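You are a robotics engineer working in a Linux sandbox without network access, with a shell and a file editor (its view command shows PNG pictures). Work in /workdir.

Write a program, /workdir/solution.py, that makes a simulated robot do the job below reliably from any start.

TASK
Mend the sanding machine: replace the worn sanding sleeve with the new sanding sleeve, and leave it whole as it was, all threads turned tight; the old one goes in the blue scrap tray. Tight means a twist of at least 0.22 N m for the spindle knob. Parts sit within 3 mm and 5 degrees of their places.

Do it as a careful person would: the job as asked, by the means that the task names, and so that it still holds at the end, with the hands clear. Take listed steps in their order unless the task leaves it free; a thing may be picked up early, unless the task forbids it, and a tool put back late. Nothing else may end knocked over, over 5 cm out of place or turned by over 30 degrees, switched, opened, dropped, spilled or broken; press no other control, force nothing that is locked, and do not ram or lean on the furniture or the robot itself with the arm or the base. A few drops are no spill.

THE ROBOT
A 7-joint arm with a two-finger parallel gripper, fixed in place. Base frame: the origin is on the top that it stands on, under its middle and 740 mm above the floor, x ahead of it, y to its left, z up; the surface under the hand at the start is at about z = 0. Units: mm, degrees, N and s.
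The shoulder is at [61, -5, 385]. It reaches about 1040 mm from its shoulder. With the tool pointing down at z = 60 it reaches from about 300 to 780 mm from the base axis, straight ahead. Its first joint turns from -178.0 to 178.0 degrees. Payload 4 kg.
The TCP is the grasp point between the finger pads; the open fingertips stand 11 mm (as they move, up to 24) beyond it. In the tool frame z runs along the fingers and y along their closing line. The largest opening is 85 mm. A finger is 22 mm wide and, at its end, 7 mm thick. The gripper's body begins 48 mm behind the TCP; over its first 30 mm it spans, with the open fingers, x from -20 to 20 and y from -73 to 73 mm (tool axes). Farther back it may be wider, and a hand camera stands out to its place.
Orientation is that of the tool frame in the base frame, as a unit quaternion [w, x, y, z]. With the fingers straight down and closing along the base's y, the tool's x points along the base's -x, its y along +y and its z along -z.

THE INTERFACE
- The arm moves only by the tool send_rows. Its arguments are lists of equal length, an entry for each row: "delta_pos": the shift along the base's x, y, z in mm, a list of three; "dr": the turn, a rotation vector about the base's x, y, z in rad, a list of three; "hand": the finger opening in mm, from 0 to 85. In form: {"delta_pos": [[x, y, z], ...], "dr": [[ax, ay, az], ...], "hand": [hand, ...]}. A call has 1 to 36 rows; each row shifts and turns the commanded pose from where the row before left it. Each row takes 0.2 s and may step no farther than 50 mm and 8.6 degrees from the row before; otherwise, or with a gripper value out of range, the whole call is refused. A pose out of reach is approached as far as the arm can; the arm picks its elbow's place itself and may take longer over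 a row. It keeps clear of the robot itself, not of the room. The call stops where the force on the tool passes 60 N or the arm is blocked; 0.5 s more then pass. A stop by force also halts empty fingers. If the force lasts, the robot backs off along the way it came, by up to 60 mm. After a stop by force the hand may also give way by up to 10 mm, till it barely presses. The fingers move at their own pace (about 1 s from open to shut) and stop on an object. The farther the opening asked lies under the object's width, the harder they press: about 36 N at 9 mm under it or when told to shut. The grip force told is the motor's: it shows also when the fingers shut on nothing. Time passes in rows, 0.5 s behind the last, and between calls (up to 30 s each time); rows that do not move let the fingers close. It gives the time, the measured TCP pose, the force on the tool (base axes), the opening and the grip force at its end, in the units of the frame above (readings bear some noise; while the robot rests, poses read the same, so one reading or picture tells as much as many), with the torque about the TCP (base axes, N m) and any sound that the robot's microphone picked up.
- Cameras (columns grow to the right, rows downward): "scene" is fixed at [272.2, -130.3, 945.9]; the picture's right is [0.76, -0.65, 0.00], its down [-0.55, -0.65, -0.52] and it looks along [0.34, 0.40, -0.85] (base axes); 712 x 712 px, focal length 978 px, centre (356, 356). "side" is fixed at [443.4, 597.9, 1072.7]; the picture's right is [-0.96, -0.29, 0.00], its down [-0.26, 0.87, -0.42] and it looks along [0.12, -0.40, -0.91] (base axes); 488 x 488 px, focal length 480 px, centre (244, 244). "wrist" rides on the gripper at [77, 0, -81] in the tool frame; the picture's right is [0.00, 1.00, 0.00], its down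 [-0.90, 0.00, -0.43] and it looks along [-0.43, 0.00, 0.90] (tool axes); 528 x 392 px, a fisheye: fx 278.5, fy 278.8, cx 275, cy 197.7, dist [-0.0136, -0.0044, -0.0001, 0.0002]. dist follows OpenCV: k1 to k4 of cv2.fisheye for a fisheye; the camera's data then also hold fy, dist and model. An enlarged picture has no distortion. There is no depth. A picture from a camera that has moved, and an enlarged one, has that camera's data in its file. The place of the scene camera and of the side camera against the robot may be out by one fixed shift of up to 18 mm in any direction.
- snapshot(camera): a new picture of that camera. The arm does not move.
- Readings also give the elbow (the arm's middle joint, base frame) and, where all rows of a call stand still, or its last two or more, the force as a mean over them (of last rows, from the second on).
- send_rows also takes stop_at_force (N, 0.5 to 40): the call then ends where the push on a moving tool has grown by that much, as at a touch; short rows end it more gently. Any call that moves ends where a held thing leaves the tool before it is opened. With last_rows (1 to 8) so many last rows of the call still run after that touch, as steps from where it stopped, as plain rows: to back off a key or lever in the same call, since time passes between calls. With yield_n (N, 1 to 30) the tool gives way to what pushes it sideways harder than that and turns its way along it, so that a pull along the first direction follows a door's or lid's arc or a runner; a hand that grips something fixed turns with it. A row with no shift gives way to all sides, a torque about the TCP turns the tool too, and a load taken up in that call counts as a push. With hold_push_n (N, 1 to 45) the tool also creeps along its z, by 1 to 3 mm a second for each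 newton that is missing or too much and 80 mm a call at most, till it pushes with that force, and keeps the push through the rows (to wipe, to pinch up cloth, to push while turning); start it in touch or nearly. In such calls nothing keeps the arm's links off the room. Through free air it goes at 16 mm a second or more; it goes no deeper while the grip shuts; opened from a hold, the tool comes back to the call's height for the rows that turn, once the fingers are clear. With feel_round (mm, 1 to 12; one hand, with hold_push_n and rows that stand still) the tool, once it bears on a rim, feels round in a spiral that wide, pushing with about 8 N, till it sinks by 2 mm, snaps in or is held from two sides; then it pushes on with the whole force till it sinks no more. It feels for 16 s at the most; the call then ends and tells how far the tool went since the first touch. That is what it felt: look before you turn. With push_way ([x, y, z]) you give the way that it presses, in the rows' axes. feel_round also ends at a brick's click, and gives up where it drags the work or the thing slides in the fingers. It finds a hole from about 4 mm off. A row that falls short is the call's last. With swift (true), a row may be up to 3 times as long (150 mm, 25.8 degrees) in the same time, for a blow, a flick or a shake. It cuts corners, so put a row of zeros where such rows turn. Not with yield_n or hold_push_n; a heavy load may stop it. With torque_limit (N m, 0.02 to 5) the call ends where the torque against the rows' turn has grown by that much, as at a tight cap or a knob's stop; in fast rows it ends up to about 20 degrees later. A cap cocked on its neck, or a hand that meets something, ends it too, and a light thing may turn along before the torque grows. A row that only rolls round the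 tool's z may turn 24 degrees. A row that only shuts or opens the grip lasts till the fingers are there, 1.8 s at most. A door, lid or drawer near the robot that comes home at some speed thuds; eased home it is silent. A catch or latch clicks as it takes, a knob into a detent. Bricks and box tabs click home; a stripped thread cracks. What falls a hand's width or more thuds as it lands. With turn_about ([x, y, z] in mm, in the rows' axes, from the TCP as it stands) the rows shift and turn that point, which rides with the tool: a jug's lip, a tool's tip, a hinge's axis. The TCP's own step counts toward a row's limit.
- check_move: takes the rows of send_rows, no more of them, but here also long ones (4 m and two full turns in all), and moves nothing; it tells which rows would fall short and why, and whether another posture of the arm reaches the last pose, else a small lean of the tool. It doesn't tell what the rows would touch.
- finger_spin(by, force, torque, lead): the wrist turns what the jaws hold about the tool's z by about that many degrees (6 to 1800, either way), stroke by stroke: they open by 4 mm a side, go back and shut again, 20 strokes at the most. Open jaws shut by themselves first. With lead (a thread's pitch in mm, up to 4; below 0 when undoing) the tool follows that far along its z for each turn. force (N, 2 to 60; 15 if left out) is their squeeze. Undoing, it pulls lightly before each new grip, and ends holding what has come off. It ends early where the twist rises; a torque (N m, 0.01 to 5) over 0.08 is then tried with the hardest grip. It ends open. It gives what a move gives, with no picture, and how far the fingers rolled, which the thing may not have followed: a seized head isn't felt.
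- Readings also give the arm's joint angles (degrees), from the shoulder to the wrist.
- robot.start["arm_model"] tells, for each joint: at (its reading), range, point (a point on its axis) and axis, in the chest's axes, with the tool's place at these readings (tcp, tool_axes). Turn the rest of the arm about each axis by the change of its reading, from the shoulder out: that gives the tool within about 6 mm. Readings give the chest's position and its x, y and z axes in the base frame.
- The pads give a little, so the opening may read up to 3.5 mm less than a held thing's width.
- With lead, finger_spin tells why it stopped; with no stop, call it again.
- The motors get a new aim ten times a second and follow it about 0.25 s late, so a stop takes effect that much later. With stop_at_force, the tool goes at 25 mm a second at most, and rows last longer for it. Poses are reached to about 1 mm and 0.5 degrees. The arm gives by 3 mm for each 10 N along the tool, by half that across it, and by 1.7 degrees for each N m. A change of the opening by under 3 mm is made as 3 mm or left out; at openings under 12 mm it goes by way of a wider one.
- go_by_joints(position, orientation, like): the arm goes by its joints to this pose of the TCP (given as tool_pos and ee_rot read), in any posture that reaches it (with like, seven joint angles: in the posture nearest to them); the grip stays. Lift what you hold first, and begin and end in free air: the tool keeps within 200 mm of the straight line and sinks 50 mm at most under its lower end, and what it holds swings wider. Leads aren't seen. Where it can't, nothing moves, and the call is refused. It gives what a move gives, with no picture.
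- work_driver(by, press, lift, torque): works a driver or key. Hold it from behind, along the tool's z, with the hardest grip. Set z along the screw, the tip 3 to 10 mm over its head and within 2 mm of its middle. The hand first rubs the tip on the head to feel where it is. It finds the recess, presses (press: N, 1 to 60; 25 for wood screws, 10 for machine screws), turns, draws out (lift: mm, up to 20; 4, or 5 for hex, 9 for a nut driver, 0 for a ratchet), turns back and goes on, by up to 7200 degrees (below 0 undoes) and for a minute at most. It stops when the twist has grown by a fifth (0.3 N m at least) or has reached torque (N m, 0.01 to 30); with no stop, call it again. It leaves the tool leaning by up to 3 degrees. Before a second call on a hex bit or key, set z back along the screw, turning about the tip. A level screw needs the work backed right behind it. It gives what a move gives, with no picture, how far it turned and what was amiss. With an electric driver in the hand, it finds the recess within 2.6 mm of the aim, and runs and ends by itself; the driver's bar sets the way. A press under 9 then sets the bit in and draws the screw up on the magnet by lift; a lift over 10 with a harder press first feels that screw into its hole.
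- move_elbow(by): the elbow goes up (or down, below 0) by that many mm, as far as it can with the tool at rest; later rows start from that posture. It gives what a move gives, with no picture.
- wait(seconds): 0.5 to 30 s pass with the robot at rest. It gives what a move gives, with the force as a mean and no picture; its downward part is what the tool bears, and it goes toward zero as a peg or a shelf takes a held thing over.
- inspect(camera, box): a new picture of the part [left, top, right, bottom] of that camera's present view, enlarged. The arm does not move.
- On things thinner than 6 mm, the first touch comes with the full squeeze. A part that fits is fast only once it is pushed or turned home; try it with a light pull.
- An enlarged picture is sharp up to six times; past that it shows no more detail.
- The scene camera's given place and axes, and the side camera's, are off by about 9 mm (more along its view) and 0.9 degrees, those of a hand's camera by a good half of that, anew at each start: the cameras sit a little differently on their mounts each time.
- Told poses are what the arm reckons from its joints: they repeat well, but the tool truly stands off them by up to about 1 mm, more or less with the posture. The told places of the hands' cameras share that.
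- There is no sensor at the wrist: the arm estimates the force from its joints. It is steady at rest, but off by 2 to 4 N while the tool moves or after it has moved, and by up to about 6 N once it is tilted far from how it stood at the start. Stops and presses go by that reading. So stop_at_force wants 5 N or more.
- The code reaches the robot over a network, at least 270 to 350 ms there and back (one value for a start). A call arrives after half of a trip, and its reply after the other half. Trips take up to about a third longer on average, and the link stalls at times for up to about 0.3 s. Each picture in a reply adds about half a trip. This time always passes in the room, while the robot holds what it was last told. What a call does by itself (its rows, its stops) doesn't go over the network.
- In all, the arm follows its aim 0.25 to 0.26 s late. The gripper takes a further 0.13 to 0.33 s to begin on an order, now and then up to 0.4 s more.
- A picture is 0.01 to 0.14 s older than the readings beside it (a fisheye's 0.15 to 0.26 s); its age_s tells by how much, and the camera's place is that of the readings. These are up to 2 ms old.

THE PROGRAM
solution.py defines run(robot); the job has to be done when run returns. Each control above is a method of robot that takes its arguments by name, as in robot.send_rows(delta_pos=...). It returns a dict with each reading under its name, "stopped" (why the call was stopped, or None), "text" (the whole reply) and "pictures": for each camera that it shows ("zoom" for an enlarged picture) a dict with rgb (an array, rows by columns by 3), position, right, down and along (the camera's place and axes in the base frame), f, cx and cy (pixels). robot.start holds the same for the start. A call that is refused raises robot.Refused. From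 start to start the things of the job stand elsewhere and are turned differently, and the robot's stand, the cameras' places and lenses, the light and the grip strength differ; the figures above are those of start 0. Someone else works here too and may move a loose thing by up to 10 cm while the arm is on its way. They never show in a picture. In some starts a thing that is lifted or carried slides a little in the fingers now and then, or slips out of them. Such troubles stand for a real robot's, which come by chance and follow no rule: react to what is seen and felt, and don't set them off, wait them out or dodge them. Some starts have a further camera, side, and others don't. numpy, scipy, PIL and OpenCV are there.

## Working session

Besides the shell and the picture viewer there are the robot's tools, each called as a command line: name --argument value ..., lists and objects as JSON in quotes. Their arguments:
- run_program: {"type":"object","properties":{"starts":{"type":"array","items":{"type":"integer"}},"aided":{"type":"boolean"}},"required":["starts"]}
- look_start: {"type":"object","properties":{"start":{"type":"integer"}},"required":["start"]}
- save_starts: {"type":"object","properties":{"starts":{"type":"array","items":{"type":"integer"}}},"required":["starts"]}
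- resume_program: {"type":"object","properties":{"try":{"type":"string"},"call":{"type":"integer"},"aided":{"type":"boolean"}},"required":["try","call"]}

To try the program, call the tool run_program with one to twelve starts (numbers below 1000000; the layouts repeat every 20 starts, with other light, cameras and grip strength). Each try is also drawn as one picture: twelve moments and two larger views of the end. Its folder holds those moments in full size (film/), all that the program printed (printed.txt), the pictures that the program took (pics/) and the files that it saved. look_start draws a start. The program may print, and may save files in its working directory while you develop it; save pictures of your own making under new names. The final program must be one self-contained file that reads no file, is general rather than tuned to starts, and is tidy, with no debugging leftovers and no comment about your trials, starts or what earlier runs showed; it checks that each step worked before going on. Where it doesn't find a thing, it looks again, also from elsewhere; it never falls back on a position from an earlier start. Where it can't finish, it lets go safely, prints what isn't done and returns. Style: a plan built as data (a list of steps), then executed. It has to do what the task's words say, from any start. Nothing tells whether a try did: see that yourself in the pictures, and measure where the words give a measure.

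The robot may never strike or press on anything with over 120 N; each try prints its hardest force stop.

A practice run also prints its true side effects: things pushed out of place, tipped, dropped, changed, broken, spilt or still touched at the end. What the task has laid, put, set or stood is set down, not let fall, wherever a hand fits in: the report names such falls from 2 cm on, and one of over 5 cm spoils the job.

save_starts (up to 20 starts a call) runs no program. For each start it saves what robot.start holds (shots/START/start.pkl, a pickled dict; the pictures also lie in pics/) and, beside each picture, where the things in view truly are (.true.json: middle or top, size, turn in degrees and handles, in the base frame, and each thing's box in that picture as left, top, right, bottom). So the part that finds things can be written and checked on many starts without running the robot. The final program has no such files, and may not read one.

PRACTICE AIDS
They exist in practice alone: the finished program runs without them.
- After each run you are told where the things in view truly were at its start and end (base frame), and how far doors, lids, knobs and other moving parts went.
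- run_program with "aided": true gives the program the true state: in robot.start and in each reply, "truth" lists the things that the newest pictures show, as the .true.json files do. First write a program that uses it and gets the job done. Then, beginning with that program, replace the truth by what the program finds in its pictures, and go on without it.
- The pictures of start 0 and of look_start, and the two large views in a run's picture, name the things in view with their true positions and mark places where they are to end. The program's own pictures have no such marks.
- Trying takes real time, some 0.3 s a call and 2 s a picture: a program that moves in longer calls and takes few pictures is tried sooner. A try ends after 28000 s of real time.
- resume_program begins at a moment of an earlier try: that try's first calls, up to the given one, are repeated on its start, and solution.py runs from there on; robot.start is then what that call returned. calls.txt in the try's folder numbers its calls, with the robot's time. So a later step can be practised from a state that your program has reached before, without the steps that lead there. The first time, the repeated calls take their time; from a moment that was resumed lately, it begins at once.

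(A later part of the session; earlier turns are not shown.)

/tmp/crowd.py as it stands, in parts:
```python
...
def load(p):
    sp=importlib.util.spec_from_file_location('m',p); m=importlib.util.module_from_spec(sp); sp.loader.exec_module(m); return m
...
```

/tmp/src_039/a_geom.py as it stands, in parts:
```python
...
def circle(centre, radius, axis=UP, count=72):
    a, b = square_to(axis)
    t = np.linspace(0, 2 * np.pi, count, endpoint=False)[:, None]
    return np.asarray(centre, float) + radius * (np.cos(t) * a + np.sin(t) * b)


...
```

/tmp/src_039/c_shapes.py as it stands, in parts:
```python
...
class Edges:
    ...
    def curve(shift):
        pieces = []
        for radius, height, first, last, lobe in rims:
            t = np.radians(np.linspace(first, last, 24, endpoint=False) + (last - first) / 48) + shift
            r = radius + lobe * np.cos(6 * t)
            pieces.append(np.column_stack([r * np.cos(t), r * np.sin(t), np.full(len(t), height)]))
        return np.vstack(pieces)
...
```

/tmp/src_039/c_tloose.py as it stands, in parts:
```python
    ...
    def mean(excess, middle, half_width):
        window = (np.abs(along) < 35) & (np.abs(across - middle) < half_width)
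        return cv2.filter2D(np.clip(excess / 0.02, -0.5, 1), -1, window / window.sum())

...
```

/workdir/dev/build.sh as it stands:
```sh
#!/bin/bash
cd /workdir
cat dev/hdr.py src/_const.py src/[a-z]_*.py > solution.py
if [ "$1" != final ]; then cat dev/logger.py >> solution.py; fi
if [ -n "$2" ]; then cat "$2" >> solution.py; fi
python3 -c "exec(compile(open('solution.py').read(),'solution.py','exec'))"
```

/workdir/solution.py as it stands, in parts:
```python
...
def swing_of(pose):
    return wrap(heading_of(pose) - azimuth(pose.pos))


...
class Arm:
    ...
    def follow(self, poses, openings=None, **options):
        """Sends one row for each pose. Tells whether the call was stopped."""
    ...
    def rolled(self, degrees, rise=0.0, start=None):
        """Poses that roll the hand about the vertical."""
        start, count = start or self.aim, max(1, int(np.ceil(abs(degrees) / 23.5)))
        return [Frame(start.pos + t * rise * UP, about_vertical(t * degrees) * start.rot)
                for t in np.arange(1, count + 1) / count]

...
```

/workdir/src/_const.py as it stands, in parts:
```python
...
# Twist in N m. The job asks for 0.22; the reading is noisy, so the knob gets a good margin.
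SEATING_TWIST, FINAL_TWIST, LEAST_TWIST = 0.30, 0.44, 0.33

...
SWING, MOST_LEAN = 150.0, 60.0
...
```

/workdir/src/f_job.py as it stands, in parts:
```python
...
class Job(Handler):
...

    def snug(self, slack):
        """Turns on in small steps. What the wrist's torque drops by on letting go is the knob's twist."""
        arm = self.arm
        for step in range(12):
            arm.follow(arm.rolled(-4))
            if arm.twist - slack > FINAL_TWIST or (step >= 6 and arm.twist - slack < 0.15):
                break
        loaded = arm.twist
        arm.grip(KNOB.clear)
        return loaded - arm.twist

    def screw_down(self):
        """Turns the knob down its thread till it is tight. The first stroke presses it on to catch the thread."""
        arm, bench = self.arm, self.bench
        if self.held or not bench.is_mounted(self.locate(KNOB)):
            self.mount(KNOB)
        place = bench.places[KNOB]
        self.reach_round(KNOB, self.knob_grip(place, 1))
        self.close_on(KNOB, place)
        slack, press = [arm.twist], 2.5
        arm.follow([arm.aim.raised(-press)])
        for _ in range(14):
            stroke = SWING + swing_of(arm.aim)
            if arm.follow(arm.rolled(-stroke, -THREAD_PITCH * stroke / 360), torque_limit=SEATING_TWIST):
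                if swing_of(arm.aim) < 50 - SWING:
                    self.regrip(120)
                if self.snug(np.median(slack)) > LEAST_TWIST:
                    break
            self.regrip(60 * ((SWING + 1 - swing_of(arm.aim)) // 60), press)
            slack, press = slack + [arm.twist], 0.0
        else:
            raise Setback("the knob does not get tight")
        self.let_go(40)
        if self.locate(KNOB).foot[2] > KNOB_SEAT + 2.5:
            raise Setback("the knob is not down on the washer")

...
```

resume_program --try "034_start218" --call 189 --aided true

```text
start 218: the program ran to its end; ended at 611 s after 204 calls; force stops 0; side effects: none; picture: runs/057_start218/film.png
truly, at the start (base frame, mm): new sanding sleeve middle [428.0, 49.0, 38.0], turned -145.0 degrees; clamping washer middle [559.0, 163.0, 170.0], turned -135.0 degrees; spindle knob middle [559.0, 163.0, 187.0], turned -135.0 degrees; worn sanding sleeve middle [559.0, 163.0, 124.0], turned -135.0 degrees; bobbin scrap top [742.0, 365.0, 4.0], turned -121.0 degrees
truly, at the end (base frame, mm): rubber drum middle [558.0, 162.0, 125.0], turned -135.0 degrees; new sanding sleeve middle [558.0, 162.0, 124.0], turned -158.0 degrees; clamping washer middle [559.0, 162.0, 170.0], turned -92.0 degrees; spindle knob middle [559.0, 163.0, 187.0], turned -162.0 degrees; worn sanding sleeve middle [744.0, 363.0, 42.0], turned -125.0 degrees; bobbin scrap top [743.0, 365.0, 4.0], turned -121.0 degrees; sanding machine leaflet middle [794.0, 96.0, 133.0], turned -133.0 degrees; blue scrap tray middle [743.0, 365.0, 18.0], turned -121.0 degrees; walnut cross rail middle [329.0, -25.0, 9.0], turned -45.0 degrees; long maple rail middle [290.0, -85.0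, 9.0], turned -45.0 degrees
```

```bash
cd /workdir && python3 - <<'E'
import json,glob,numpy as np,cv2
W,H=600,400
img=np.full((2*H,2*W,3),255,np.uint8)
for i,d in enumerate(sorted(glob.glob('runs/05[4-7]_*'))):
    r=np.array(json.load(open(d+'/curve.json'))); ox,oy=(i%2)*W,(i//2)*H
    X=lambda a:int(ox+30+(60-a)*5.2); Y=lambda m:int(oy+H-130-m*170)
    loose=r[:,1]>42; b=r[loose,2].mean()
    for m in (-0.5,0,0.22,0.5,1.0): cv2.line(img,(ox,Y(m)),(ox+W,Y(m)),(200,200,200)); cv2.putText(img,str(m),(ox,Y(m)),0,0.4,(0,0,0))
    for a in range(-40,61,20): cv2.line(img,(X(a),oy),(X(a),oy+H),(0,0,0) if a==0 else (220,220,220)); cv2.putText(img,str(a),(X(a),oy+H-5),0,0.4,(0,0,0))
    for row in r:
        cv2.circle(img,(X(row[1]),Y(row[2]-b)),3,(0,0,255) if row[0]<0 else (255,0,0),-1)
    cv2.putText(img,f'{d[5:]} grip {np.median(r[:,4]):.0f}',(ox+40,oy+20),0,0.6,(0,0,0))
    print(d,'bias',round(b,2),'sd loose',r[loose,2].std().round(2))
    print('  last:',' '.join(f'{x[1]:.0f}/{x[5]:.0f}:{x[2]-b:.2f}(o{x[3]})' for x in r[-16:]))
cv2.imwrite('/tmp/curve.png',img)
E
```

```text
runs/054_start208 bias 0.03 sd loose 0.05
  last: 16/17:0.15(o35.6) 12/13:0.17(o35.6) 8/9:0.22(o35.2) 5/5:0.43(o35.2) 1/1:0.23(o35.6) -2/-3:0.62(o35.6) -6/-7:0.51(o35.6) -9/-11:0.67(o36.0) -11/-14:0.81(o36.4) -12/-19:0.83(o37.6) -12/-23:0.70(o38.4) -12/-27:0.61(o39.3) -12/-31:0.60(o40.0) -13/-35:0.59(o40.4) -13/-39:0.49(o40.8) -13/-43:0.52(o40.8)
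runs/055_start214 bias 0.01 sd loose 0.06
  last: 16/16:0.13(o35.1) 12/12:0.25(o35.1) 8/8:0.16(o35.1) 4/4:0.32(o35.1) 0/0:-0.10(o35.1) -4/-4:0.41(o35.1) -7/-7:0.02(o35.5) -11/-11:0.73(o35.5) -14/-15:0.38(o35.5) -18/-19:0.86(o35.5) -22/-23:0.82(o35.5) -25/-26:0.87(o35.9) -29/-30:1.02(o35.9) -32/-34:0.88(o35.9) -35/-38:1.02(o36.5) -37/-42:1.10(o37.2)
runs/056_start219 bias 0.04 sd loose 0.06
  last: 16/16:-0.04(o35.3) 12/12:0.26(o35.3) 8/8:0.02(o35.3) 4/4:0.10(o35.3) 0/0:0.17(o35.3) -3/-3:0.30(o35.7) -7/-7:0.64(o35.7) -10/-11:0.53(o35.7) -14/-15:0.74(o35.7) -17/-18:0.69(o35.7) -21/-22:0.83(o35.9) -24/-26:0.96(o35.9) -26/-30:0.93(o36.8) -27/-34:0.91(o37.6) -27/-38:0.85(o38.9) -27/-42:0.87(o39.3)
runs/057_start218 bias -0.03 sd loose 0.07
  last: 16/16:0.27(o35.1) 12/13:0.29(o35.1) 8/8:0.01(o35.1) 4/4:-0.04(o35.1) 0/0:0.05(o35.1) -3/-4:0.22(o35.1) -7/-7:0.60(o35.1) -11/-11:0.63(o35.6) -14/-15:0.72(o35.6) -18/-19:0.58(o35.6) -22/-23:1.00(o35.6) -25/-26:1.09(o35.6) -29/-31:1.19(o35.9) -32/-34:1.06(o35.9) -36/-38:1.12(o36.4) -38/-42:1.38(o36.9)
```

View /tmp/curve.png

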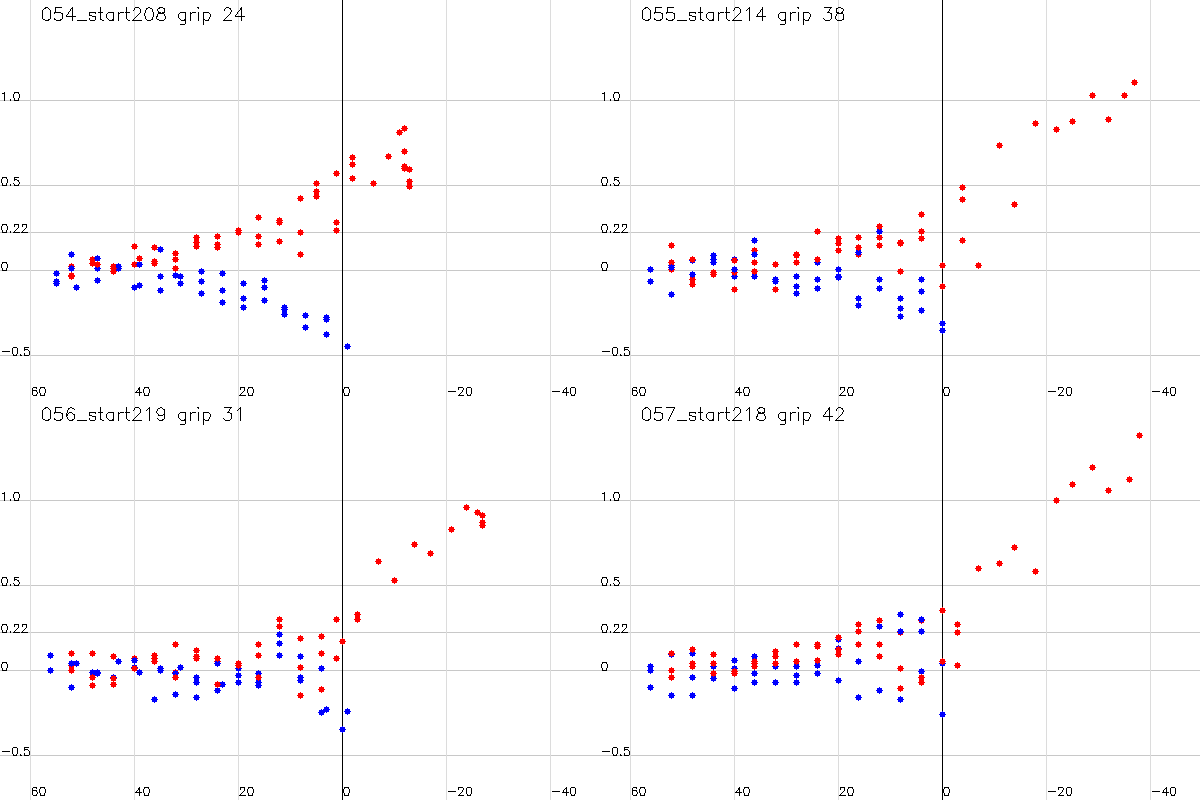

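```bash
cd /workdir && python3 - <<'E'
f='src/f_job.py'; s=open(f).read()
a=s.index('    def snug(self, slack):'); b=s.index('        loaded = arm.twist')
s=s[:a]+'''    def snug(self, slack):
        """Turns on in small steps, till the twist is there or begins to force the fingers apart.

        What the wrist's torque drops by on letting go is the knob's twist."""
        arm, flats, readings = self.arm, self.arm.opening, [slack]
        for step in range(16):
            arm.follow(arm.rolled(-4))
            readings.append(arm.twist)
            twist = np.mean(readings[-2:]) - slack
            if twist > FINAL_TWIST or arm.opening > flats + 1 or (step >= 6 and twist < 0.15):
                break
'''+s[b:]
s=s.replace('if swing_of(arm.aim) < 50 - SWING:','if swing_of(arm.aim) < 65 - SWING:')
open(f,'w').write(s)
f='src/_const.py'; s=open(f).read()
s=s.replace('0.30, 0.44, 0.33','0.30, 0.58, 0.40'); open(f,'w').write(s)
E
dev/build.sh dev; diff /tmp/final_042.py solution.py | head -50
```

```text
24c24
< SEATING_TWIST, FINAL_TWIST, LEAST_TWIST = 0.30, 0.44, 0.33
---
> SEATING_TWIST, FINAL_TWIST, LEAST_TWIST = 0.30, 0.58, 0.40
1403,1405c1403,1407
<         """Turns on in small steps. What the wrist's torque drops by on letting go is the knob's twist."""
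<         arm = self.arm
<         for step in range(12):
---
>         """Turns on in small steps, till the twist is there or begins to force the fingers apart.
> 
>         What the wrist's torque drops by on letting go is the knob's twist."""
>         arm, flats, readings = self.arm, self.arm.opening, [slack]
>         for step in range(16):
1407c1409,1411
<             if arm.twist - slack > FINAL_TWIST or (step >= 6 and arm.twist - slack < 0.15):
---
>             readings.append(arm.twist)
>             twist = np.mean(readings[-2:]) - slack
>             if twist > FINAL_TWIST or arm.opening > flats + 1 or (step >= 6 and twist < 0.15):
1426c1430
<                 if swing_of(arm.aim) < 50 - SWING:
---
>                 if swing_of(arm.aim) < 65 - SWING:
1613a1618,1696
> 
> 
> # ---- dev logger (not part of the final program)
> import pickle, traceback, sys, time
> _run = run
> height_on_spindle0, tray_cover0 = height_on_spindle, tray_cover
> class _Spy:
>     def __init__(s, r):
>         s.tool = tool_frame(r.start); s.fits = []; s.looks = []
>         s.r, s.start, s.Refused, s.f, s.n, s.seen = r, r.start, r.Refused, open('log.txt', 'w'), 0, {}
>     def say(s, *a):
>         s.f.write(' '.join(map(str, a)) + '\n'); s.f.flush()
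>     def __getattr__(s, name):
>         def call(**kw):
>             who = '<'.join(f.name for f in traceback.extract_stack()[::-1][1:7] if f.name not in ('follow', 'run', '_wrapped', 'call', '<module>', 'shift', 'main', 'attempt', '<genexpr>', '_run_code'))
>             o = getattr(s.r, name)(**kw); s.n += 1
>             line = f'{s.n} {name[:4]} {who[:60]}'
>             if 'tool_pos' in o and name != 'inspect':
>                 t = tool_frame(o)
>                 line += f" t{o['time_s']} {o['tool_pos']} sw{swing_of(t):.0f} l{lean_of(t):.0f} F{o['ft_force']} M{o['moment'][2]} o{o['opening']} g{o['grasp_force']} q7 {o['joint angles'][6]}"
>                 line += ' '.join([''] + [l[:200] for l in o['text'].split('\n') if not l.startswith(('chest', 'elbow', 'joints allow', 'ee_rot', 'tool_pos', 'ft_force', 'joint angles', 'grasp_force', 'opening', 'time_s', 'moment', 'mean force'))])
>             s.say(line)
>             if 'tool_pos' in o: s.tool = tool_frame(o)
>             s.truth = o.get('truth')
>             if True:
```

run_program --starts '[208,214,215,217,218,219,223,234,201,246,236,212]' --aided true

```text
start 208: the program ran to its end; ended at 429 s after 180 calls; force stops 0; side effects: none; picture: runs/058_start208/film.png
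truly, at the start (base frame, mm): new sanding sleeve middle [102.0, -237.0, 38.0], turned -179.0 degrees; clamping washer middle [57.0, -523.0, 170.0], turned 135.0 degrees; spindle knob middle [57.0, -523.0, 187.0], turned 135.0 degrees; worn sanding sleeve middle [57.0, -523.0, 124.0], turned 135.0 degrees; bobbin scrap top [275.0, -615.0, 4.0], turned 114.0 degrees; walnut cross rail middle [-131.0, -293.0, 9.0], turned -135.0 degrees
truly, at the end (base frame, mm): new sanding sleeve middle [57.0, -523.0, 124.0], turned 168.0 degrees; clamping washer middle [57.0, -524.0, 170.0], turned 131.0 degrees; spindle knob middle [57.0, -523.0, 187.0], turned 174.0 degrees; worn sanding sleeve middle [273.0, -618.0, 42.0], turned -177.0 degrees; bobbin scrap top [275.0, -616.0, 4.0], turned 114.0 degrees; walnut cross rail middle [-131.0, -293.0, 9.0], turned -135.0 degrees; sanding machine leaflet middle [39.0, -784.0, 133.0], turned 139.0 degrees; blue scrap tray middle [275.0, -616.0, 18.0], turned 114.0 degrees
Done.

start 214: the program ran to its end; ended at 471 s after 198 calls; force stops 0; side effects: none; picture: runs/058_start214/film.png
truly, at the start (base frame, mm): new sanding sleeve middle [281.0, 227.0, 38.0], turned -36.0 degrees; clamping washer middle [523.0, 127.0, 170.0], turned -135.0 degrees; spindle knob middle [523.0, 127.0, 187.0], turned -135.0 degrees; worn sanding sleeve middle [523.0, 127.0, 124.0], turned -135.0 degrees; bobbin scrap top [672.0, 308.0, 4.0], turned -134.0 degrees
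truly, at the end (base frame, mm): new sanding sleeve middle [524.0, 128.0, 124.0], turned -55.0 degrees; clamping washer middle [524.0, 127.0, 170.0], turned -109.0 degrees; spindle knob middle [523.0, 127.0, 187.0], turned -98.0 degrees; worn sanding sleeve middle [674.0, 307.0, 42.0], turned -104.0 degrees; bobbin scrap top [673.0, 308.0, 4.0], turned -134.0 degrees; walnut cross rail middle [293.0, -60.0, 9.0], turned -45.0 degrees; sanding machine leaflet middle [799.0, 116.0, 133.0], turned -133.0 degrees; blue scrap tray middle [673.0, 308.0, 18.0], turned -134.0 degrees; long maple rail middle [255.0, -120.0, 9.0], turned -45.0 degrees
Done.

start 215: the program ran to its end; ended at 498 s after 199 calls; force stops 0; side effects: none; picture: runs/058_start215/film.png
truly, at the start (base frame, mm): new sanding sleeve middle [355.0, 379.0, 38.0], turned -28.0 degrees; clamping washer middle [330.0, 560.0, 170.0], turned -90.0 degrees; spindle knob middle [330.0, 560.0, 187.0], turned -90.0 degrees; worn sanding sleeve middle [330.0, 560.0, 124.0], turned -90.0 degrees; bobbin scrap top [215.0, 787.0, 4.0], turned -127.0 degrees
truly, at the end (base frame, mm): rubber drum middle [329.0, 561.0, 125.0], turned -94.0 degrees; new sanding sleeve middle [329.0, 560.0, 124.0], turned -29.0 degrees; clamping washer middle [330.0, 561.0, 170.0], turned -110.0 degrees; spindle knob middle [330.0, 560.0, 187.0], turned -34.0 degrees; worn sanding sleeve middle [215.0, 786.0, 42.0], turned -62.0 degrees; bobbin scrap top [215.0, 787.0, 4.0], turned -127.0 degrees; walnut cross rail middle [300.0, 265.0, 9.0], turned 0.0 degrees; long maple rail middle [315.0, 195.0, 9.0], turned 0.0 degrees
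Done.

start 217: the program ran to its end; ended at 462 s after 191 calls; force stops 0; side effects: none; picture: runs/058_start217/film.png
truly, at the start (base frame, mm): new sanding sleeve middle [474.0, -23.0, 38.0], turned 16.0 degrees; clamping washer middle [559.0, 163.0, 170.0], turned -135.0 degrees; spindle knob middle [559.0, 163.0, 187.0], turned -135.0 degrees; worn sanding sleeve middle [559.0, 163.0, 124.0], turned -135.0 degrees; bobbin scrap top [671.0, 405.0, 4.0], turned -167.0 degrees
truly, at the end (base frame, mm): new sanding sleeve middle [559.0, 163.0, 124.0], turned 32.0 degrees; clamping washer middle [559.0, 163.0, 170.0], turned -89.0 degrees; spindle knob middle [559.0, 163.0, 187.0], turned -148.0 degrees; worn sanding sleeve middle [672.0, 406.0, 42.0], turned -120.0 degrees; bobbin scrap top [671.0, 405.0, 4.0], turned -167.0 degrees; walnut cross rail middle [329.0, -25.0, 9.0], turned -45.0 degrees; long maple rail middle [290.0, -85.0, 9.0], turned -45.0 degrees
Done.

start 218: the program ran to its end; ended at 437 s after 176 calls; force stops 0; side effects: none; picture: runs/058_start218/film.png
truly, at the start (base frame, mm): new sanding sleeve middle [428.0, 49.0, 38.0], turned -145.0 degrees; clamping washer middle [559.0, 163.0, 170.0], turned -135.0 degrees; spindle knob middle [559.0, 163.0, 187.0], turned -135.0 degrees; worn sanding sleeve middle [559.0, 163.0, 124.0], turned -135.0 degrees; bobbin scrap top [742.0, 365.0, 4.0], turned -121.0 degrees
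truly, at the end (base frame, mm): new sanding sleeve middle [559.0, 162.0, 124.0], turned -158.0 degrees; clamping washer middle [558.0, 162.0, 170.0], turned -94.0 degrees; spindle knob middle [559.0, 163.0, 187.0], turned -146.0 degrees; worn sanding sleeve middle [744.0, 365.0, 42.0], turned -125.0 degrees; bobbin scrap top [742.0, 365.0, 4.0], turned -121.0 degrees; walnut cross rail middle [329.0, -25.0, 9.0], turned -45.0 degrees; sanding machine leaflet middle [794.0, 96.0, 133.0], turned -133.0 degrees; long maple rail middle [290.0, -85.0, 9.0], turned -45.0 degrees
Done.

start 219: the program ran to its end; ended at 434 s after 177 calls; force stops 0; side effects: none; picture: runs/058_start219/film.png
truly, at the start (base frame, mm): new sanding sleeve middle [442.0, 123.0, 38.0], turned 168.0 degrees; clamping washer middle [629.0, 163.0, 170.0], turned -135.0 degrees; spindle knob middle [629.0, 163.0, 187.0], turned -135.0 degrees; worn sanding sleeve middle [629.0, 163.0, 124.0], turned -135.0 degrees; bobbin scrap top [775.0, 346.0, 4.0], turned -152.0 degrees; long maple rail middle [304.0, -141.0, 9.0], turned -45.0 degrees; long maple rail middle [361.0, -85.0, 9.0], turned -45.0 degrees; cabinet door leaflet middle [335.0, -476.0, 133.0], turned -135.0 degrees; walnut cross rail middle [400.0, -25.0, 9.0], turned -45.0 degrees
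truly, at the end (base frame, mm): new sanding sleeve middle [629.0, 163.0, 124.0], turned 162.0 degrees; clamping washer middle [629.0, 162.0, 170.0], turned -130.0 degrees; spindle knob middle [629.0, 163.0, 187.0], turned -94.0 degrees; worn sanding sleeve middle [777.0, 346.0, 42.0], turned -105.0 degrees; bobbin scrap top [776.0, 347.0, 4.0], turned -152.0 degrees; walnut cross rail middle [400.0, -25.0, 9.0], turned -45.0 degrees; long maple rail middle [361.0, -85.0, 9.0], turned -45.0 degrees; sanding machine leaflet middle [916.0, 139.0, 133.0], turned -135.0 degrees; blue scrap tray middle [776.0, 347.0, 18.0], turned -152.0 degrees
Done.

start 223: the program ran to its end; ended at 437 s after 175 calls; force stops 0; side effects: none; picture: runs/058_start223/film.png
truly, at the start (base frame, mm): new sanding sleeve middle [342.0, 372.0, 38.0], turned -155.0 degrees; clamping washer middle [330.0, 560.0, 170.0], turned -90.0 degrees; spindle knob middle [330.0, 560.0, 187.0], turned -90.0 degrees; worn sanding sleeve middle [330.0, 560.0, 124.0], turned -90.0 degrees; bobbin scrap top [185.0, 749.0, 4.0], turned -87.0 degrees; cabinet door leaflet middle [574.0, -100.0, 133.0], turned -90.0 degrees
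truly, at the end (base frame, mm): new sanding sleeve middle [330.0, 561.0, 124.0], turned -149.0 degrees; clamping washer middle [330.0, 560.0, 170.0], turned -84.0 degrees; spindle knob middle [330.0, 560.0, 187.0], turned -46.0 degrees; worn sanding sleeve middle [184.0, 750.0, 42.0], turned -33.0 degrees; bobbin scrap top [185.0, 750.0, 4.0], turned -87.0 degrees; walnut cross rail middle [300.0, 265.0, 9.0], turned 0.0 degrees; sanding machine leaflet middle [544.0, 702.0, 133.0], turned -88.0 degrees; blue scrap tray middle [185.0, 750.0, 18.0], turned -87.0 degrees; long maple rail middle [315.0, 195.0, 9.0], turned 0.0 degrees
Done.

start 234: the program ran to its end; ended at 469 s after 189 calls; force stops 0; side effects: none; picture: runs/058_start234/film.png
truly, at the start (base frame, mm): new sanding sleeve middle [281.0, 227.0, 38.0], turned -36.0 degrees; clamping washer middle [523.0, 127.0, 170.0], turned -135.0 degrees; spindle knob middle [523.0, 127.0, 187.0], turned -135.0 degrees; worn sanding sleeve middle [523.0, 127.0, 124.0], turned -135.0 degrees; bobbin scrap top [672.0, 308.0, 4.0], turned -134.0 degrees
truly, at the end (base frame, mm): new sanding sleeve middle [524.0, 128.0, 124.0], turned -63.0 degrees; clamping washer middle [524.0, 128.0, 170.0], turned -106.0 degrees; spindle knob middle [523.0, 127.0, 187.0], turned -98.0 degrees; worn sanding sleeve middle [673.0, 309.0, 42.0], turned -113.0 degrees; bobbin scrap top [673.0, 308.0, 4.0], turned -134.0 degrees; walnut cross rail middle [293.0, -60.0, 9.0], turned -45.0 degrees; long maple rail middle [255.0, -120.0, 9.0], turned -45.0 degrees
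Done.

start 201: the program ran to its end; ended at 422 s after 174 calls; force stops 0; side effects: none; picture: runs/058_start201/film.png
truly, at the start (base frame, mm): new sanding sleeve middle [338.0, 188.0, 38.0], turned -87.0 degrees; clamping washer middle [330.0, 360.0, 170.0], turned -90.0 degrees; spindle knob middle [330.0, 360.0, 187.0], turned -90.0 degrees; worn sanding sleeve middle [330.0, 360.0, 124.0], turned -90.0 degrees; bobbin scrap top [297.0, 627.0, 4.0], turned -85.0 degrees; walnut cross rail middle [300.0, 65.0, 9.0], turned 0.0 degrees
truly, at the end (base frame, mm): new sanding sleeve middle [331.0, 360.0, 124.0], turned -110.0 degrees; clamping washer middle [330.0, 360.0, 170.0], turned -126.0 degrees; spindle knob middle [330.0, 360.0, 187.0], turned -54.0 degrees; worn sanding sleeve middle [297.0, 628.0, 42.0], turned -73.0 degrees; bobbin scrap top [297.0, 627.0, 4.0], turned -85.0 degrees; walnut cross rail middle [300.0, 65.0, 9.0], turned 0.0 degrees; sanding machine leaflet middle [538.0, 582.0, 133.0], turned -80.0 degrees; blue scrap tray middle [297.0, 627.0, 18.0], turned -85.0 degrees
Done.

start 246: the program ran to its end; ended at 485 s after 196 calls; force stops 0; side effects: none; picture: runs/058_start246/film.png
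truly, at the start (base frame, mm): new sanding sleeve middle [581.0, 10.0, 38.0], turned 0.0 degrees; clamping washer middle [665.0, 198.0, 170.0], turned -135.0 degrees; spindle knob middle [665.0, 198.0, 187.0], turned -135.0 degrees; worn sanding sleeve middle [665.0, 198.0, 124.0], turned -135.0 degrees; bobbin scrap top [732.0, 447.0, 4.0], turned -147.0 degrees
truly, at the end (base frame, mm): new sanding sleeve middle [665.0, 198.0, 124.0], turned 16.0 degrees; clamping washer middle [665.0, 198.0, 170.0], turned -88.0 degrees; spindle knob middle [665.0, 198.0, 187.0], turned -155.0 degrees; worn sanding sleeve middle [733.0, 448.0, 42.0], turned -100.0 degrees; bobbin scrap top [732.0, 448.0, 4.0], turned -147.0 degrees; walnut cross rail middle [435.0, 11.0, 9.0], turned -45.0 degrees; long maple rail middle [396.0, -50.0, 9.0], turned -45.0 degrees
Done.

start 236: the program ran to its end; ended at 426 s after 181 calls; force stops 0; side effects: none; picture: runs/058_start236/film.png
truly, at the start (base frame, mm): new sanding sleeve middle [302.0, 171.0, 38.0], turned -18.0 degrees; clamping washer middle [559.0, 92.0, 170.0], turned -135.0 degrees; spindle knob middle [559.0, 92.0, 187.0], turned -135.0 degrees; worn sanding sleeve middle [559.0, 92.0, 124.0], turned -135.0 degrees; bobbin scrap top [639.0, 348.0, 4.0], turned -152.0 degrees
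truly, at the end (base frame, mm): new sanding sleeve middle [559.0, 92.0, 124.0], turned -39.0 degrees; clamping washer middle [558.0, 92.0, 170.0], turned -135.0 degrees; spindle knob middle [559.0, 92.0, 187.0], turned -95.0 degrees; worn sanding sleeve middle [642.0, 348.0, 42.0], turned -116.0 degrees; bobbin scrap top [640.0, 348.0, 4.0], turned -152.0 degrees; walnut cross rail middle [329.0, -96.0, 9.0], turned -45.0 degrees; blue scrap tray middle [640.0, 348.0, 18.0], turned -152.0 degrees; sanding machine leaflet middle [854.0, 109.0, 133.0], turned -131.0 degrees; long maple rail middle [290.0, -156.0, 9.0], turned -45.0 degrees
Done.

start 212: the program ran to its end; ended at 465 s after 188 calls; force stops 0; side effects: none; picture: runs/058_start212/film.png
truly, at the start (base frame, mm): new sanding sleeve middle [431.0, 259.0, 38.0], turned -30.0 degrees; clamping washer middle [559.0, 163.0, 170.0], turned -135.0 degrees; spindle knob middle [559.0, 163.0, 187.0], turned -135.0 degrees; worn sanding sleeve middle [559.0, 163.0, 124.0], turned -135.0 degrees; bobbin scrap top [712.0, 384.0, 4.0], turned -128.0 degrees; walnut cross rail middle [329.0, -25.0, 9.0], turned -45.0 degrees; long maple rail middle [290.0, -85.0, 9.0], turned -45.0 degrees
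truly, at the end (base frame, mm): new sanding sleeve middle [559.0, 162.0, 124.0], turned 25.0 degrees; clamping washer middle [559.0, 162.0, 170.0], turned -94.0 degrees; spindle knob middle [559.0, 163.0, 187.0], turned -152.0 degrees; worn sanding sleeve middle [714.0, 384.0, 42.0], turned -123.0 degrees; bobbin scrap top [713.0, 384.0, 4.0], turned -128.0 degrees; walnut cross rail middle [329.0, -25.0, 9.0], turned -45.0 degrees; long maple rail middle [290.0, -85.0, 9.0], turned -45.0 degrees
Done.
```

```bash
cd /workdir && for d in runs/058_*; do echo "${d##*start} $(grep '= snug' $d/log.txt | awk '{print $3}' | tr '\n' ' ') | $(grep -E '^[0-9]+ send (snug|grip<snug)' $d/log.txt | tail -7 | grep -oE ' M[-0-9.]+ o[0-9.]+' | tr -d '\n') | $(grep -E 'send snug' $d/log.txt | tail -1| grep -oE ' g[0-9.]+') $(grep -o 'heard: [a-z]*' $d/log.txt | tr '\n' ' ')"; done; grep -E "T (rubber|spindle)" runs/058_start215/log.txt | awk '{print $2,$3,$4,$5,$6,$8}' | uniq | grep -n rubber | tr '\n' ';'
```

```text
201 0.54  |  M0.56 o35.3 M0.39 o35.6 M0.79 o35.6 M0.57 o35.6 M0.03 o54.5 |  g29.4 
208 0.8  |  M0.59 o35.6 M0.44 o35.6 M0.82 o35.6 M0.83 o36.0 M0.03 o54.0 |  g23.5 
212 0.73  |  M0.32 o35.1 M0.23 o35.1 M0.68 o35.7 M0.1 o35.7 M0.88 o35.7 M0.72 o35.7 M-0.01 o54.3 |  g40.7 
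214 0.93  |  M0.52 o35.1 M-0.11 o35.5 M0.71 o35.5 M0.09 o35.5 M0.88 o35.5 M0.96 o35.5 M0.03 o54.3 |  g38.0 
215 0.01 0.57  |  M-0.2 o35.2 M-0.21 o54.5 M0.14 o35.2 M0.17 o35.6 M0.55 o35.6 M0.55 o35.6 M-0.02 o54.5 |  g25.9 
217 0.97  |  M0.4 o35.2 M0.4 o35.5 M0.28 o35.5 M0.28 o35.5 M0.47 o36.0 M0.93 o36.4 M-0.04 o54.4 |  g25.1 
218 0.7  |  M0.55 o35.1 M0.25 o35.6 M0.74 o35.6 M0.65 o35.6 M-0.05 o54.3 |  g41.4 
219 1.16  |  M0.75 o35.7 M0.18 o35.7 M0.32 o35.7 M0.65 o35.7 M0.47 o35.9 M1.23 o35.9 M0.07 o53.5 |  g31.1 
223 0.96  |  M0.5 o35.2 M0.48 o35.6 M0.51 o35.6 M0.4 o35.6 M0.8 o36.1 M-0.16 o54.5 |  g31.6 
234 0.0 1.03  |  M-0.03 o35.2 M0.28 o35.2 M0.15 o35.2 M0.15 o54.0 M0.97 o35.2 M1.16 o35.6 M0.13 o54.4 |  g44.4 
236 0.93  |  M0.01 o35.1 M0.35 o35.1 M-0.06 o35.6 M0.46 o35.6 M0.47 o35.6 M0.85 o35.6 M-0.08 o54.5 |  g27.9 
246 1.12  |  M0.81 o35.5 M0.47 o35.5 M0.38 o35.5 M0.87 o35.5 M0.36 o35.5 M1.26 o35.9 M0.14 o54.4 |  g37.9 
15:rubber drum [330.0, 560.0, 125.0] -90.0;16:rubber drum [329.0, 560.0, 125.0] -92.0;17:rubber drum [329.0, 560.0, 125.0] -93.0;18:rubber drum [329.0, 560.0, 125.0] -94.0;19:rubber drum [329.0, 561.0, 125.0] -94.0;20:rubber drum [329.0, 560.0, 125.0] -94.0;21:rubber drum [329.0, 561.0, 125.0] -94.0;
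```

```bash
cd /workdir && dev/build.sh final && cp solution.py /tmp/final_059.py && awk 'length>120' solution.py; tail -n 22 solution.py; grep -n -i "truth\|pickle\|open(\|trial\|debug\|start [0-9]" solution.py
```

```text
    """Runs the actions in turn. Tells whether all went well, and prints what did not."""
    try:
        for action in actions:
            action()
    except Exception as trouble:
        print(f"{title}: {trouble}")
        return False
    return True


def run(robot):
    job = Job(robot)
    for index, step in enumerate(PLAN):
        action = partial(step.action, job, *step.arguments)
        tries = [[action]] + [[job.recover, action]] * (step.tries - 1)
        if not any(attempt(step.title, *actions) for actions in tries):
            for _ in range(3):
                if attempt("let go", job.withdraw):
                    break
            print("Not done:", "; ".join(later.title for later in PLAN[index:]))
            return
    print("Done.")
```

run_program --starts '[248,249,250,251,252,253,254,255,256,257,258,259]'

```text
start 248: the program ran to its end; ended at 470 s after 193 calls; force stops 0; side effects: none; picture: runs/059_start248/film.png
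truly, at the start (base frame, mm): new sanding sleeve middle [103.0, -237.0, 38.0], turned -179.0 degrees; clamping washer middle [57.0, -523.0, 170.0], turned 135.0 degrees; spindle knob middle [57.0, -523.0, 187.0], turned 135.0 degrees; worn sanding sleeve middle [57.0, -523.0, 124.0], turned 135.0 degrees; bobbin scrap top [275.0, -615.0, 4.0], turned 114.0 degrees
truly, at the end (base frame, mm): new sanding sleeve middle [57.0, -523.0, 124.0], turned 168.0 degrees; clamping washer middle [57.0, -523.0, 170.0], turned -84.0 degrees; spindle knob middle [57.0, -523.0, 187.0], turned -127.0 degrees; worn sanding sleeve middle [274.0, -617.0, 42.0], turned 173.0 degrees; bobbin scrap top [275.0, -616.0, 4.0], turned 114.0 degrees; walnut cross rail middle [-131.0, -294.0, 9.0], turned -135.0 degrees; sanding machine leaflet middle [39.0, -784.0, 133.0], turned 139.0 degrees; blue scrap tray middle [275.0, -616.0, 18.0], turned 114.0 degrees
Done.

start 249: the program ran to its end; ended at 475 s after 197 calls; force stops 0; side effects: none; picture: runs/059_start249/film.png
truly, at the start (base frame, mm): new sanding sleeve middle [495.0, 232.0, 38.0], turned 52.0 degrees; clamping washer middle [629.0, 163.0, 170.0], turned -135.0 degrees; spindle knob middle [629.0, 163.0, 187.0], turned -135.0 degrees; worn sanding sleeve middle [629.0, 163.0, 124.0], turned -135.0 degrees; bobbin scrap top [811.0, 347.0, 4.0], turned -135.0 degrees; walnut cross rail middle [400.0, -25.0, 9.0], turned -45.0 degrees; long maple rail middle [361.0, -85.0, 9.0], turned -45.0 degrees
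truly, at the end (base frame, mm): new sanding sleeve middle [630.0, 163.0, 124.0], turned -63.0 degrees; clamping washer middle [630.0, 163.0, 170.0], turned -130.0 degrees; spindle knob middle [629.0, 163.0, 187.0], turned -84.0 degrees; worn sanding sleeve middle [812.0, 348.0, 42.0], turned -126.0 degrees; bobbin scrap top [811.0, 347.0, 4.0], turned -135.0 degrees; walnut cross rail middle [400.0, -25.0, 9.0], turned -45.0 degrees; long maple rail middle [361.0, -85.0, 9.0], turned -45.0 degrees; long maple rail middle [304.0, -141.0, 9.0], turned -45.0 degrees
Done.

start 250: the program ran to its end; ended at 491 s after 226 calls; force stops 0; side effects: none; picture: runs/059_start250/film.png
truly, at the start (base frame, mm): new sanding sleeve middle [243.0, -151.0, 38.0], turned 33.0 degrees; clamping washer middle [410.0, -280.0, 170.0], turned -180.0 degrees; spindle knob middle [410.0, -280.0, 187.0], turned -180.0 degrees; worn sanding sleeve middle [410.0, -280.0, 124.0], turned 180.0 degrees; bobbin scrap top [636.0, -234.0, 4.0], turned 176.0 degrees
truly, at the end (base frame, mm): new sanding sleeve middle [409.0, -280.0, 124.0], turned 59.0 degrees; clamping washer middle [410.0, -280.0, 170.0], turned -107.0 degrees; spindle knob middle [410.0, -280.0, 187.0], turned -141.0 degrees; worn sanding sleeve middle [638.0, -236.0, 42.0], turned -156.0 degrees; bobbin scrap top [636.0, -234.0, 4.0], turned 176.0 degrees; walnut cross rail middle [115.0, -250.0, 9.0], turned -90.0 degrees; blue scrap tray middle [636.0, -234.0, 18.0], turned 176.0 degrees; sanding machine leaflet middle [591.0, -497.0, 133.0], turned -178.0 degrees
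Done.

start 251: the program ran to its end; ended at 433 s after 180 calls; force stops 0; side effects: none; picture: runs/059_start251/film.png
truly, at the start (base frame, mm): new sanding sleeve middle [381.0, -60.0, 38.0], turned 38.0 degrees; clamping washer middle [488.0, 92.0, 170.0], turned -135.0 degrees; spindle knob middle [488.0, 92.0, 187.0], turned -135.0 degrees; worn sanding sleeve middle [488.0, 92.0, 124.0], turned -135.0 degrees; bobbin scrap top [602.0, 283.0, 4.0], turned -126.0 degrees; blue scrap tray middle [602.0, 283.0, 18.0], turned -126.0 degrees
truly, at the end (base frame, mm): new sanding sleeve middle [489.0, 92.0, 124.0], turned 43.0 degrees; clamping washer middle [488.0, 92.0, 170.0], turned -133.0 degrees; spindle knob middle [488.0, 92.0, 187.0], turned -104.0 degrees; worn sanding sleeve middle [599.0, 282.0, 42.0], turned -111.0 degrees; bobbin scrap top [602.0, 284.0, 4.0], turned -126.0 degrees; sanding machine leaflet middle [744.0, 70.0, 133.0], turned -127.0 degrees; walnut cross rail middle [258.0, -96.0, 9.0], turned -45.0 degrees; blue scrap tray middle [602.0, 284.0, 18.0], turned -126.0 degrees
Done.

start 252: the program ran to its end; ended at 442 s after 181 calls; force stops 0; side effects: none; picture: runs/059_start252/film.png
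truly, at the start (base frame, mm): new sanding sleeve middle [431.0, 259.0, 38.0], turned -30.0 degrees; clamping washer middle [559.0, 163.0, 170.0], turned -135.0 degrees; spindle knob middle [559.0, 163.0, 187.0], turned -135.0 degrees; worn sanding sleeve middle [559.0, 163.0, 124.0], turned -135.0 degrees; bobbin scrap top [712.0, 384.0, 4.0], turned -128.0 degrees
truly, at the end (base frame, mm): new sanding sleeve middle [559.0, 162.0, 124.0], turned 26.0 degrees; clamping washer middle [559.0, 162.0, 170.0], turned -160.0 degrees; spindle knob middle [559.0, 163.0, 187.0], turned -152.0 degrees; worn sanding sleeve middle [714.0, 384.0, 42.0], turned -123.0 degrees; bobbin scrap top [712.0, 384.0, 4.0], turned -128.0 degrees; walnut cross rail middle [329.0, -25.0, 9.0], turned -45.0 degrees; long maple rail middle [290.0, -85.0, 9.0], turned -45.0 degrees
Done.

start 253: the program ran to its end; ended at 427 s after 174 calls; force stops 0; side effects: none; picture: runs/059_start253/film.png
truly, at the start (base frame, mm): new sanding sleeve middle [397.0, 120.0, 38.0], turned -23.0 degrees; clamping washer middle [629.0, 163.0, 170.0], turned -135.0 degrees; spindle knob middle [629.0, 163.0, 187.0], turned -135.0 degrees; worn sanding sleeve middle [629.0, 163.0, 124.0], turned -135.0 degrees; bobbin scrap top [679.0, 411.0, 4.0], turned -140.0 degrees
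truly, at the end (base frame, mm): new sanding sleeve middle [630.0, 163.0, 124.0], turned -25.0 degrees; clamping washer middle [630.0, 163.0, 170.0], turned -101.0 degrees; spindle knob middle [629.0, 163.0, 187.0], turned -84.0 degrees; worn sanding sleeve middle [681.0, 411.0, 42.0], turned -88.0 degrees; bobbin scrap top [680.0, 412.0, 4.0], turned -140.0 degrees; walnut cross rail middle [400.0, -25.0, 9.0], turned -45.0 degrees; long maple rail middle [361.0, -85.0, 9.0], turned -45.0 degrees; blue scrap tray middle [680.0, 412.0, 18.0], turned -140.0 degrees
Done.

start 254: the program ran to its end; ended at 449 s after 185 calls; force stops 0; side effects: none; picture: runs/059_start254/film.png
truly, at the start (base frame, mm): new sanding sleeve middle [281.0, 228.0, 38.0], turned -36.0 degrees; clamping washer middle [523.0, 127.0, 170.0], turned -135.0 degrees; spindle knob middle [523.0, 127.0, 187.0], turned -135.0 degrees; worn sanding sleeve middle [523.0, 127.0, 124.0], turned -135.0 degrees; bobbin scrap top [672.0, 308.0, 4.0], turned -134.0 degrees
truly, at the end (base frame, mm): new sanding sleeve middle [523.0, 127.0, 124.0], turned -64.0 degrees; clamping washer middle [524.0, 127.0, 170.0], turned -167.0 degrees; spindle knob middle [523.0, 127.0, 187.0], turned -81.0 degrees; worn sanding sleeve middle [674.0, 309.0, 42.0], turned -114.0 degrees; bobbin scrap top [674.0, 309.0, 4.0], turned -134.0 degrees; walnut cross rail middle [293.0, -60.0, 9.0], turned -45.0 degrees; sanding machine leaflet middle [799.0, 116.0, 133.0], turned -133.0 degrees; blue scrap tray middle [674.0, 309.0, 18.0], turned -134.0 degrees; long maple rail middle [255.0, -120.0, 9.0], turned -45.0 degrees
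Done.

start 255: the program ran to its end; ended at 450 s after 189 calls; force stops 0; side effects: none; picture: runs/059_start255/film.png
truly, at the start (base frame, mm): new sanding sleeve middle [355.0, 379.0, 38.0], turned -28.0 degrees; clamping washer middle [330.0, 560.0, 170.0], turned -90.0 degrees; spindle knob middle [330.0, 560.0, 187.0], turned -90.0 degrees; worn sanding sleeve middle [330.0, 560.0, 124.0], turned -90.0 degrees; bobbin scrap top [215.0, 787.0, 4.0], turned -127.0 degrees; walnut cross rail middle [300.0, 265.0, 9.0], turned 0.0 degrees; long maple rail middle [315.0, 195.0, 9.0], turned 0.0 degrees
truly, at the end (base frame, mm): new sanding sleeve middle [330.0, 560.0, 124.0], turned -28.0 degrees; clamping washer middle [330.0, 560.0, 170.0], turned -85.0 degrees; spindle knob middle [330.0, 560.0, 187.0], turned -39.0 degrees; worn sanding sleeve middle [215.0, 787.0, 42.0], turned -62.0 degrees; bobbin scrap top [215.0, 787.0, 4.0], turned -127.0 degrees; walnut cross rail middle [300.0, 265.0, 9.0], turned 0.0 degrees; long maple rail middle [315.0, 195.0, 9.0], turned 0.0 degrees
Done.

start 256: the program ran to its end; ended at 444 s after 176 calls; force stops 0; side effects: none; picture: runs/059_start256/film.png
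truly, at the start (base frame, mm): new sanding sleeve middle [302.0, 171.0, 38.0], turned -18.0 degrees; clamping washer middle [559.0, 92.0, 170.0], turned -135.0 degrees; spindle knob middle [559.0, 92.0, 187.0], turned -135.0 degrees; worn sanding sleeve middle [559.0, 92.0, 124.0], turned -135.0 degrees; bobbin scrap top [639.0, 348.0, 4.0], turned -152.0 degrees
truly, at the end (base frame, mm): new sanding sleeve middle [559.0, 92.0, 124.0], turned -37.0 degrees; clamping washer middle [559.0, 92.0, 170.0], turned -155.0 degrees; spindle knob middle [559.0, 92.0, 187.0], turned -96.0 degrees; worn sanding sleeve middle [640.0, 348.0, 42.0], turned -116.0 degrees; bobbin scrap top [640.0, 349.0, 4.0], turned -152.0 degrees; walnut cross rail middle [329.0, -96.0, 9.0], turned -45.0 degrees; blue scrap tray middle [640.0, 349.0, 18.0], turned -152.0 degrees; sanding machine leaflet middle [854.0, 109.0, 133.0], turned -131.0 degrees; long maple rail middle [290.0, -156.0, 9.0], turned -45.0 degrees
Done.

start 257: the program ran to its end; ended at 442 s after 186 calls; force stops 0; side effects: none; picture: runs/059_start257/film.png
truly, at the start (base frame, mm): new sanding sleeve middle [474.0, -23.0, 38.0], turned 16.0 degrees; clamping washer middle [559.0, 163.0, 170.0], turned -135.0 degrees; spindle knob middle [559.0, 163.0, 187.0], turned -135.0 degrees; worn sanding sleeve middle [559.0, 163.0, 124.0], turned -135.0 degrees; bobbin scrap top [671.0, 405.0, 4.0], turned -167.0 degrees; walnut cross rail middle [329.0, -25.0, 9.0], turned -45.0 degrees
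truly, at the end (base frame, mm): new sanding sleeve middle [559.0, 163.0, 124.0], turned 31.0 degrees; clamping washer middle [559.0, 163.0, 170.0], turned -98.0 degrees; spindle knob middle [559.0, 163.0, 187.0], turned -158.0 degrees; worn sanding sleeve middle [672.0, 405.0, 42.0], turned -120.0 degrees; bobbin scrap top [671.0, 405.0, 4.0], turned -167.0 degrees; walnut cross rail middle [329.0, -25.0, 9.0], turned -45.0 degrees; long maple rail middle [290.0, -85.0, 9.0], turned -45.0 degrees
Done.

start 258: the program ran to its end; ended at 447 s after 176 calls; force stops 0; side effects: none; picture: runs/059_start258/film.png
truly, at the start (base frame, mm): new sanding sleeve middle [428.0, 49.0, 38.0], turned -145.0 degrees; clamping washer middle [559.0, 163.0, 170.0], turned -135.0 degrees; spindle knob middle [559.0, 163.0, 187.0], turned -135.0 degrees; worn sanding sleeve middle [559.0, 163.0, 124.0], turned -135.0 degrees; bobbin scrap top [742.0, 365.0, 4.0], turned -121.0 degrees
truly, at the end (base frame, mm): new sanding sleeve middle [558.0, 162.0, 124.0], turned -159.0 degrees; clamping washer middle [559.0, 163.0, 170.0], turned -144.0 degrees; spindle knob middle [559.0, 163.0, 187.0], turned -149.0 degrees; worn sanding sleeve middle [743.0, 365.0, 42.0], turned -125.0 degrees; bobbin scrap top [743.0, 366.0, 4.0], turned -121.0 degrees; walnut cross rail middle [329.0, -25.0, 9.0], turned -45.0 degrees; sanding machine leaflet middle [794.0, 96.0, 133.0], turned -133.0 degrees; long maple rail middle [290.0, -85.0, 9.0], turned -45.0 degrees
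Done.

start 259: the program ran to its end; ended at 475 s after 193 calls; force stops 0; side effects: none; picture: runs/059_start259/film.png
truly, at the start (base frame, mm): rubber drum middle [629.0, 163.0, 125.0], turned -135.0 degrees; new sanding sleeve middle [442.0, 123.0, 38.0], turned 168.0 degrees; clamping washer middle [629.0, 163.0, 170.0], turned -135.0 degrees; spindle knob middle [629.0, 163.0, 187.0], turned -135.0 degrees; worn sanding sleeve middle [629.0, 163.0, 124.0], turned -135.0 degrees; bobbin scrap top [775.0, 346.0, 4.0], turned -152.0 degrees
truly, at the end (base frame, mm): rubber drum middle [629.0, 163.0, 125.0], turned -136.0 degrees; new sanding sleeve middle [629.0, 163.0, 124.0], turned 163.0 degrees; clamping washer middle [630.0, 163.0, 170.0], turned -130.0 degrees; spindle knob middle [629.0, 163.0, 187.0], turned -95.0 degrees; worn sanding sleeve middle [777.0, 347.0, 42.0], turned -125.0 degrees; bobbin scrap top [776.0, 346.0, 4.0], turned -152.0 degrees; walnut cross rail middle [400.0, -25.0, 9.0], turned -45.0 degrees; long maple rail middle [361.0, -85.0, 9.0], turned -45.0 degrees; sanding machine leaflet middle [916.0, 139.0, 133.0], turned -135.0 degrees; blue scrap tray middle [776.0, 346.0, 18.0], turned -152.0 degrees
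Done.
```

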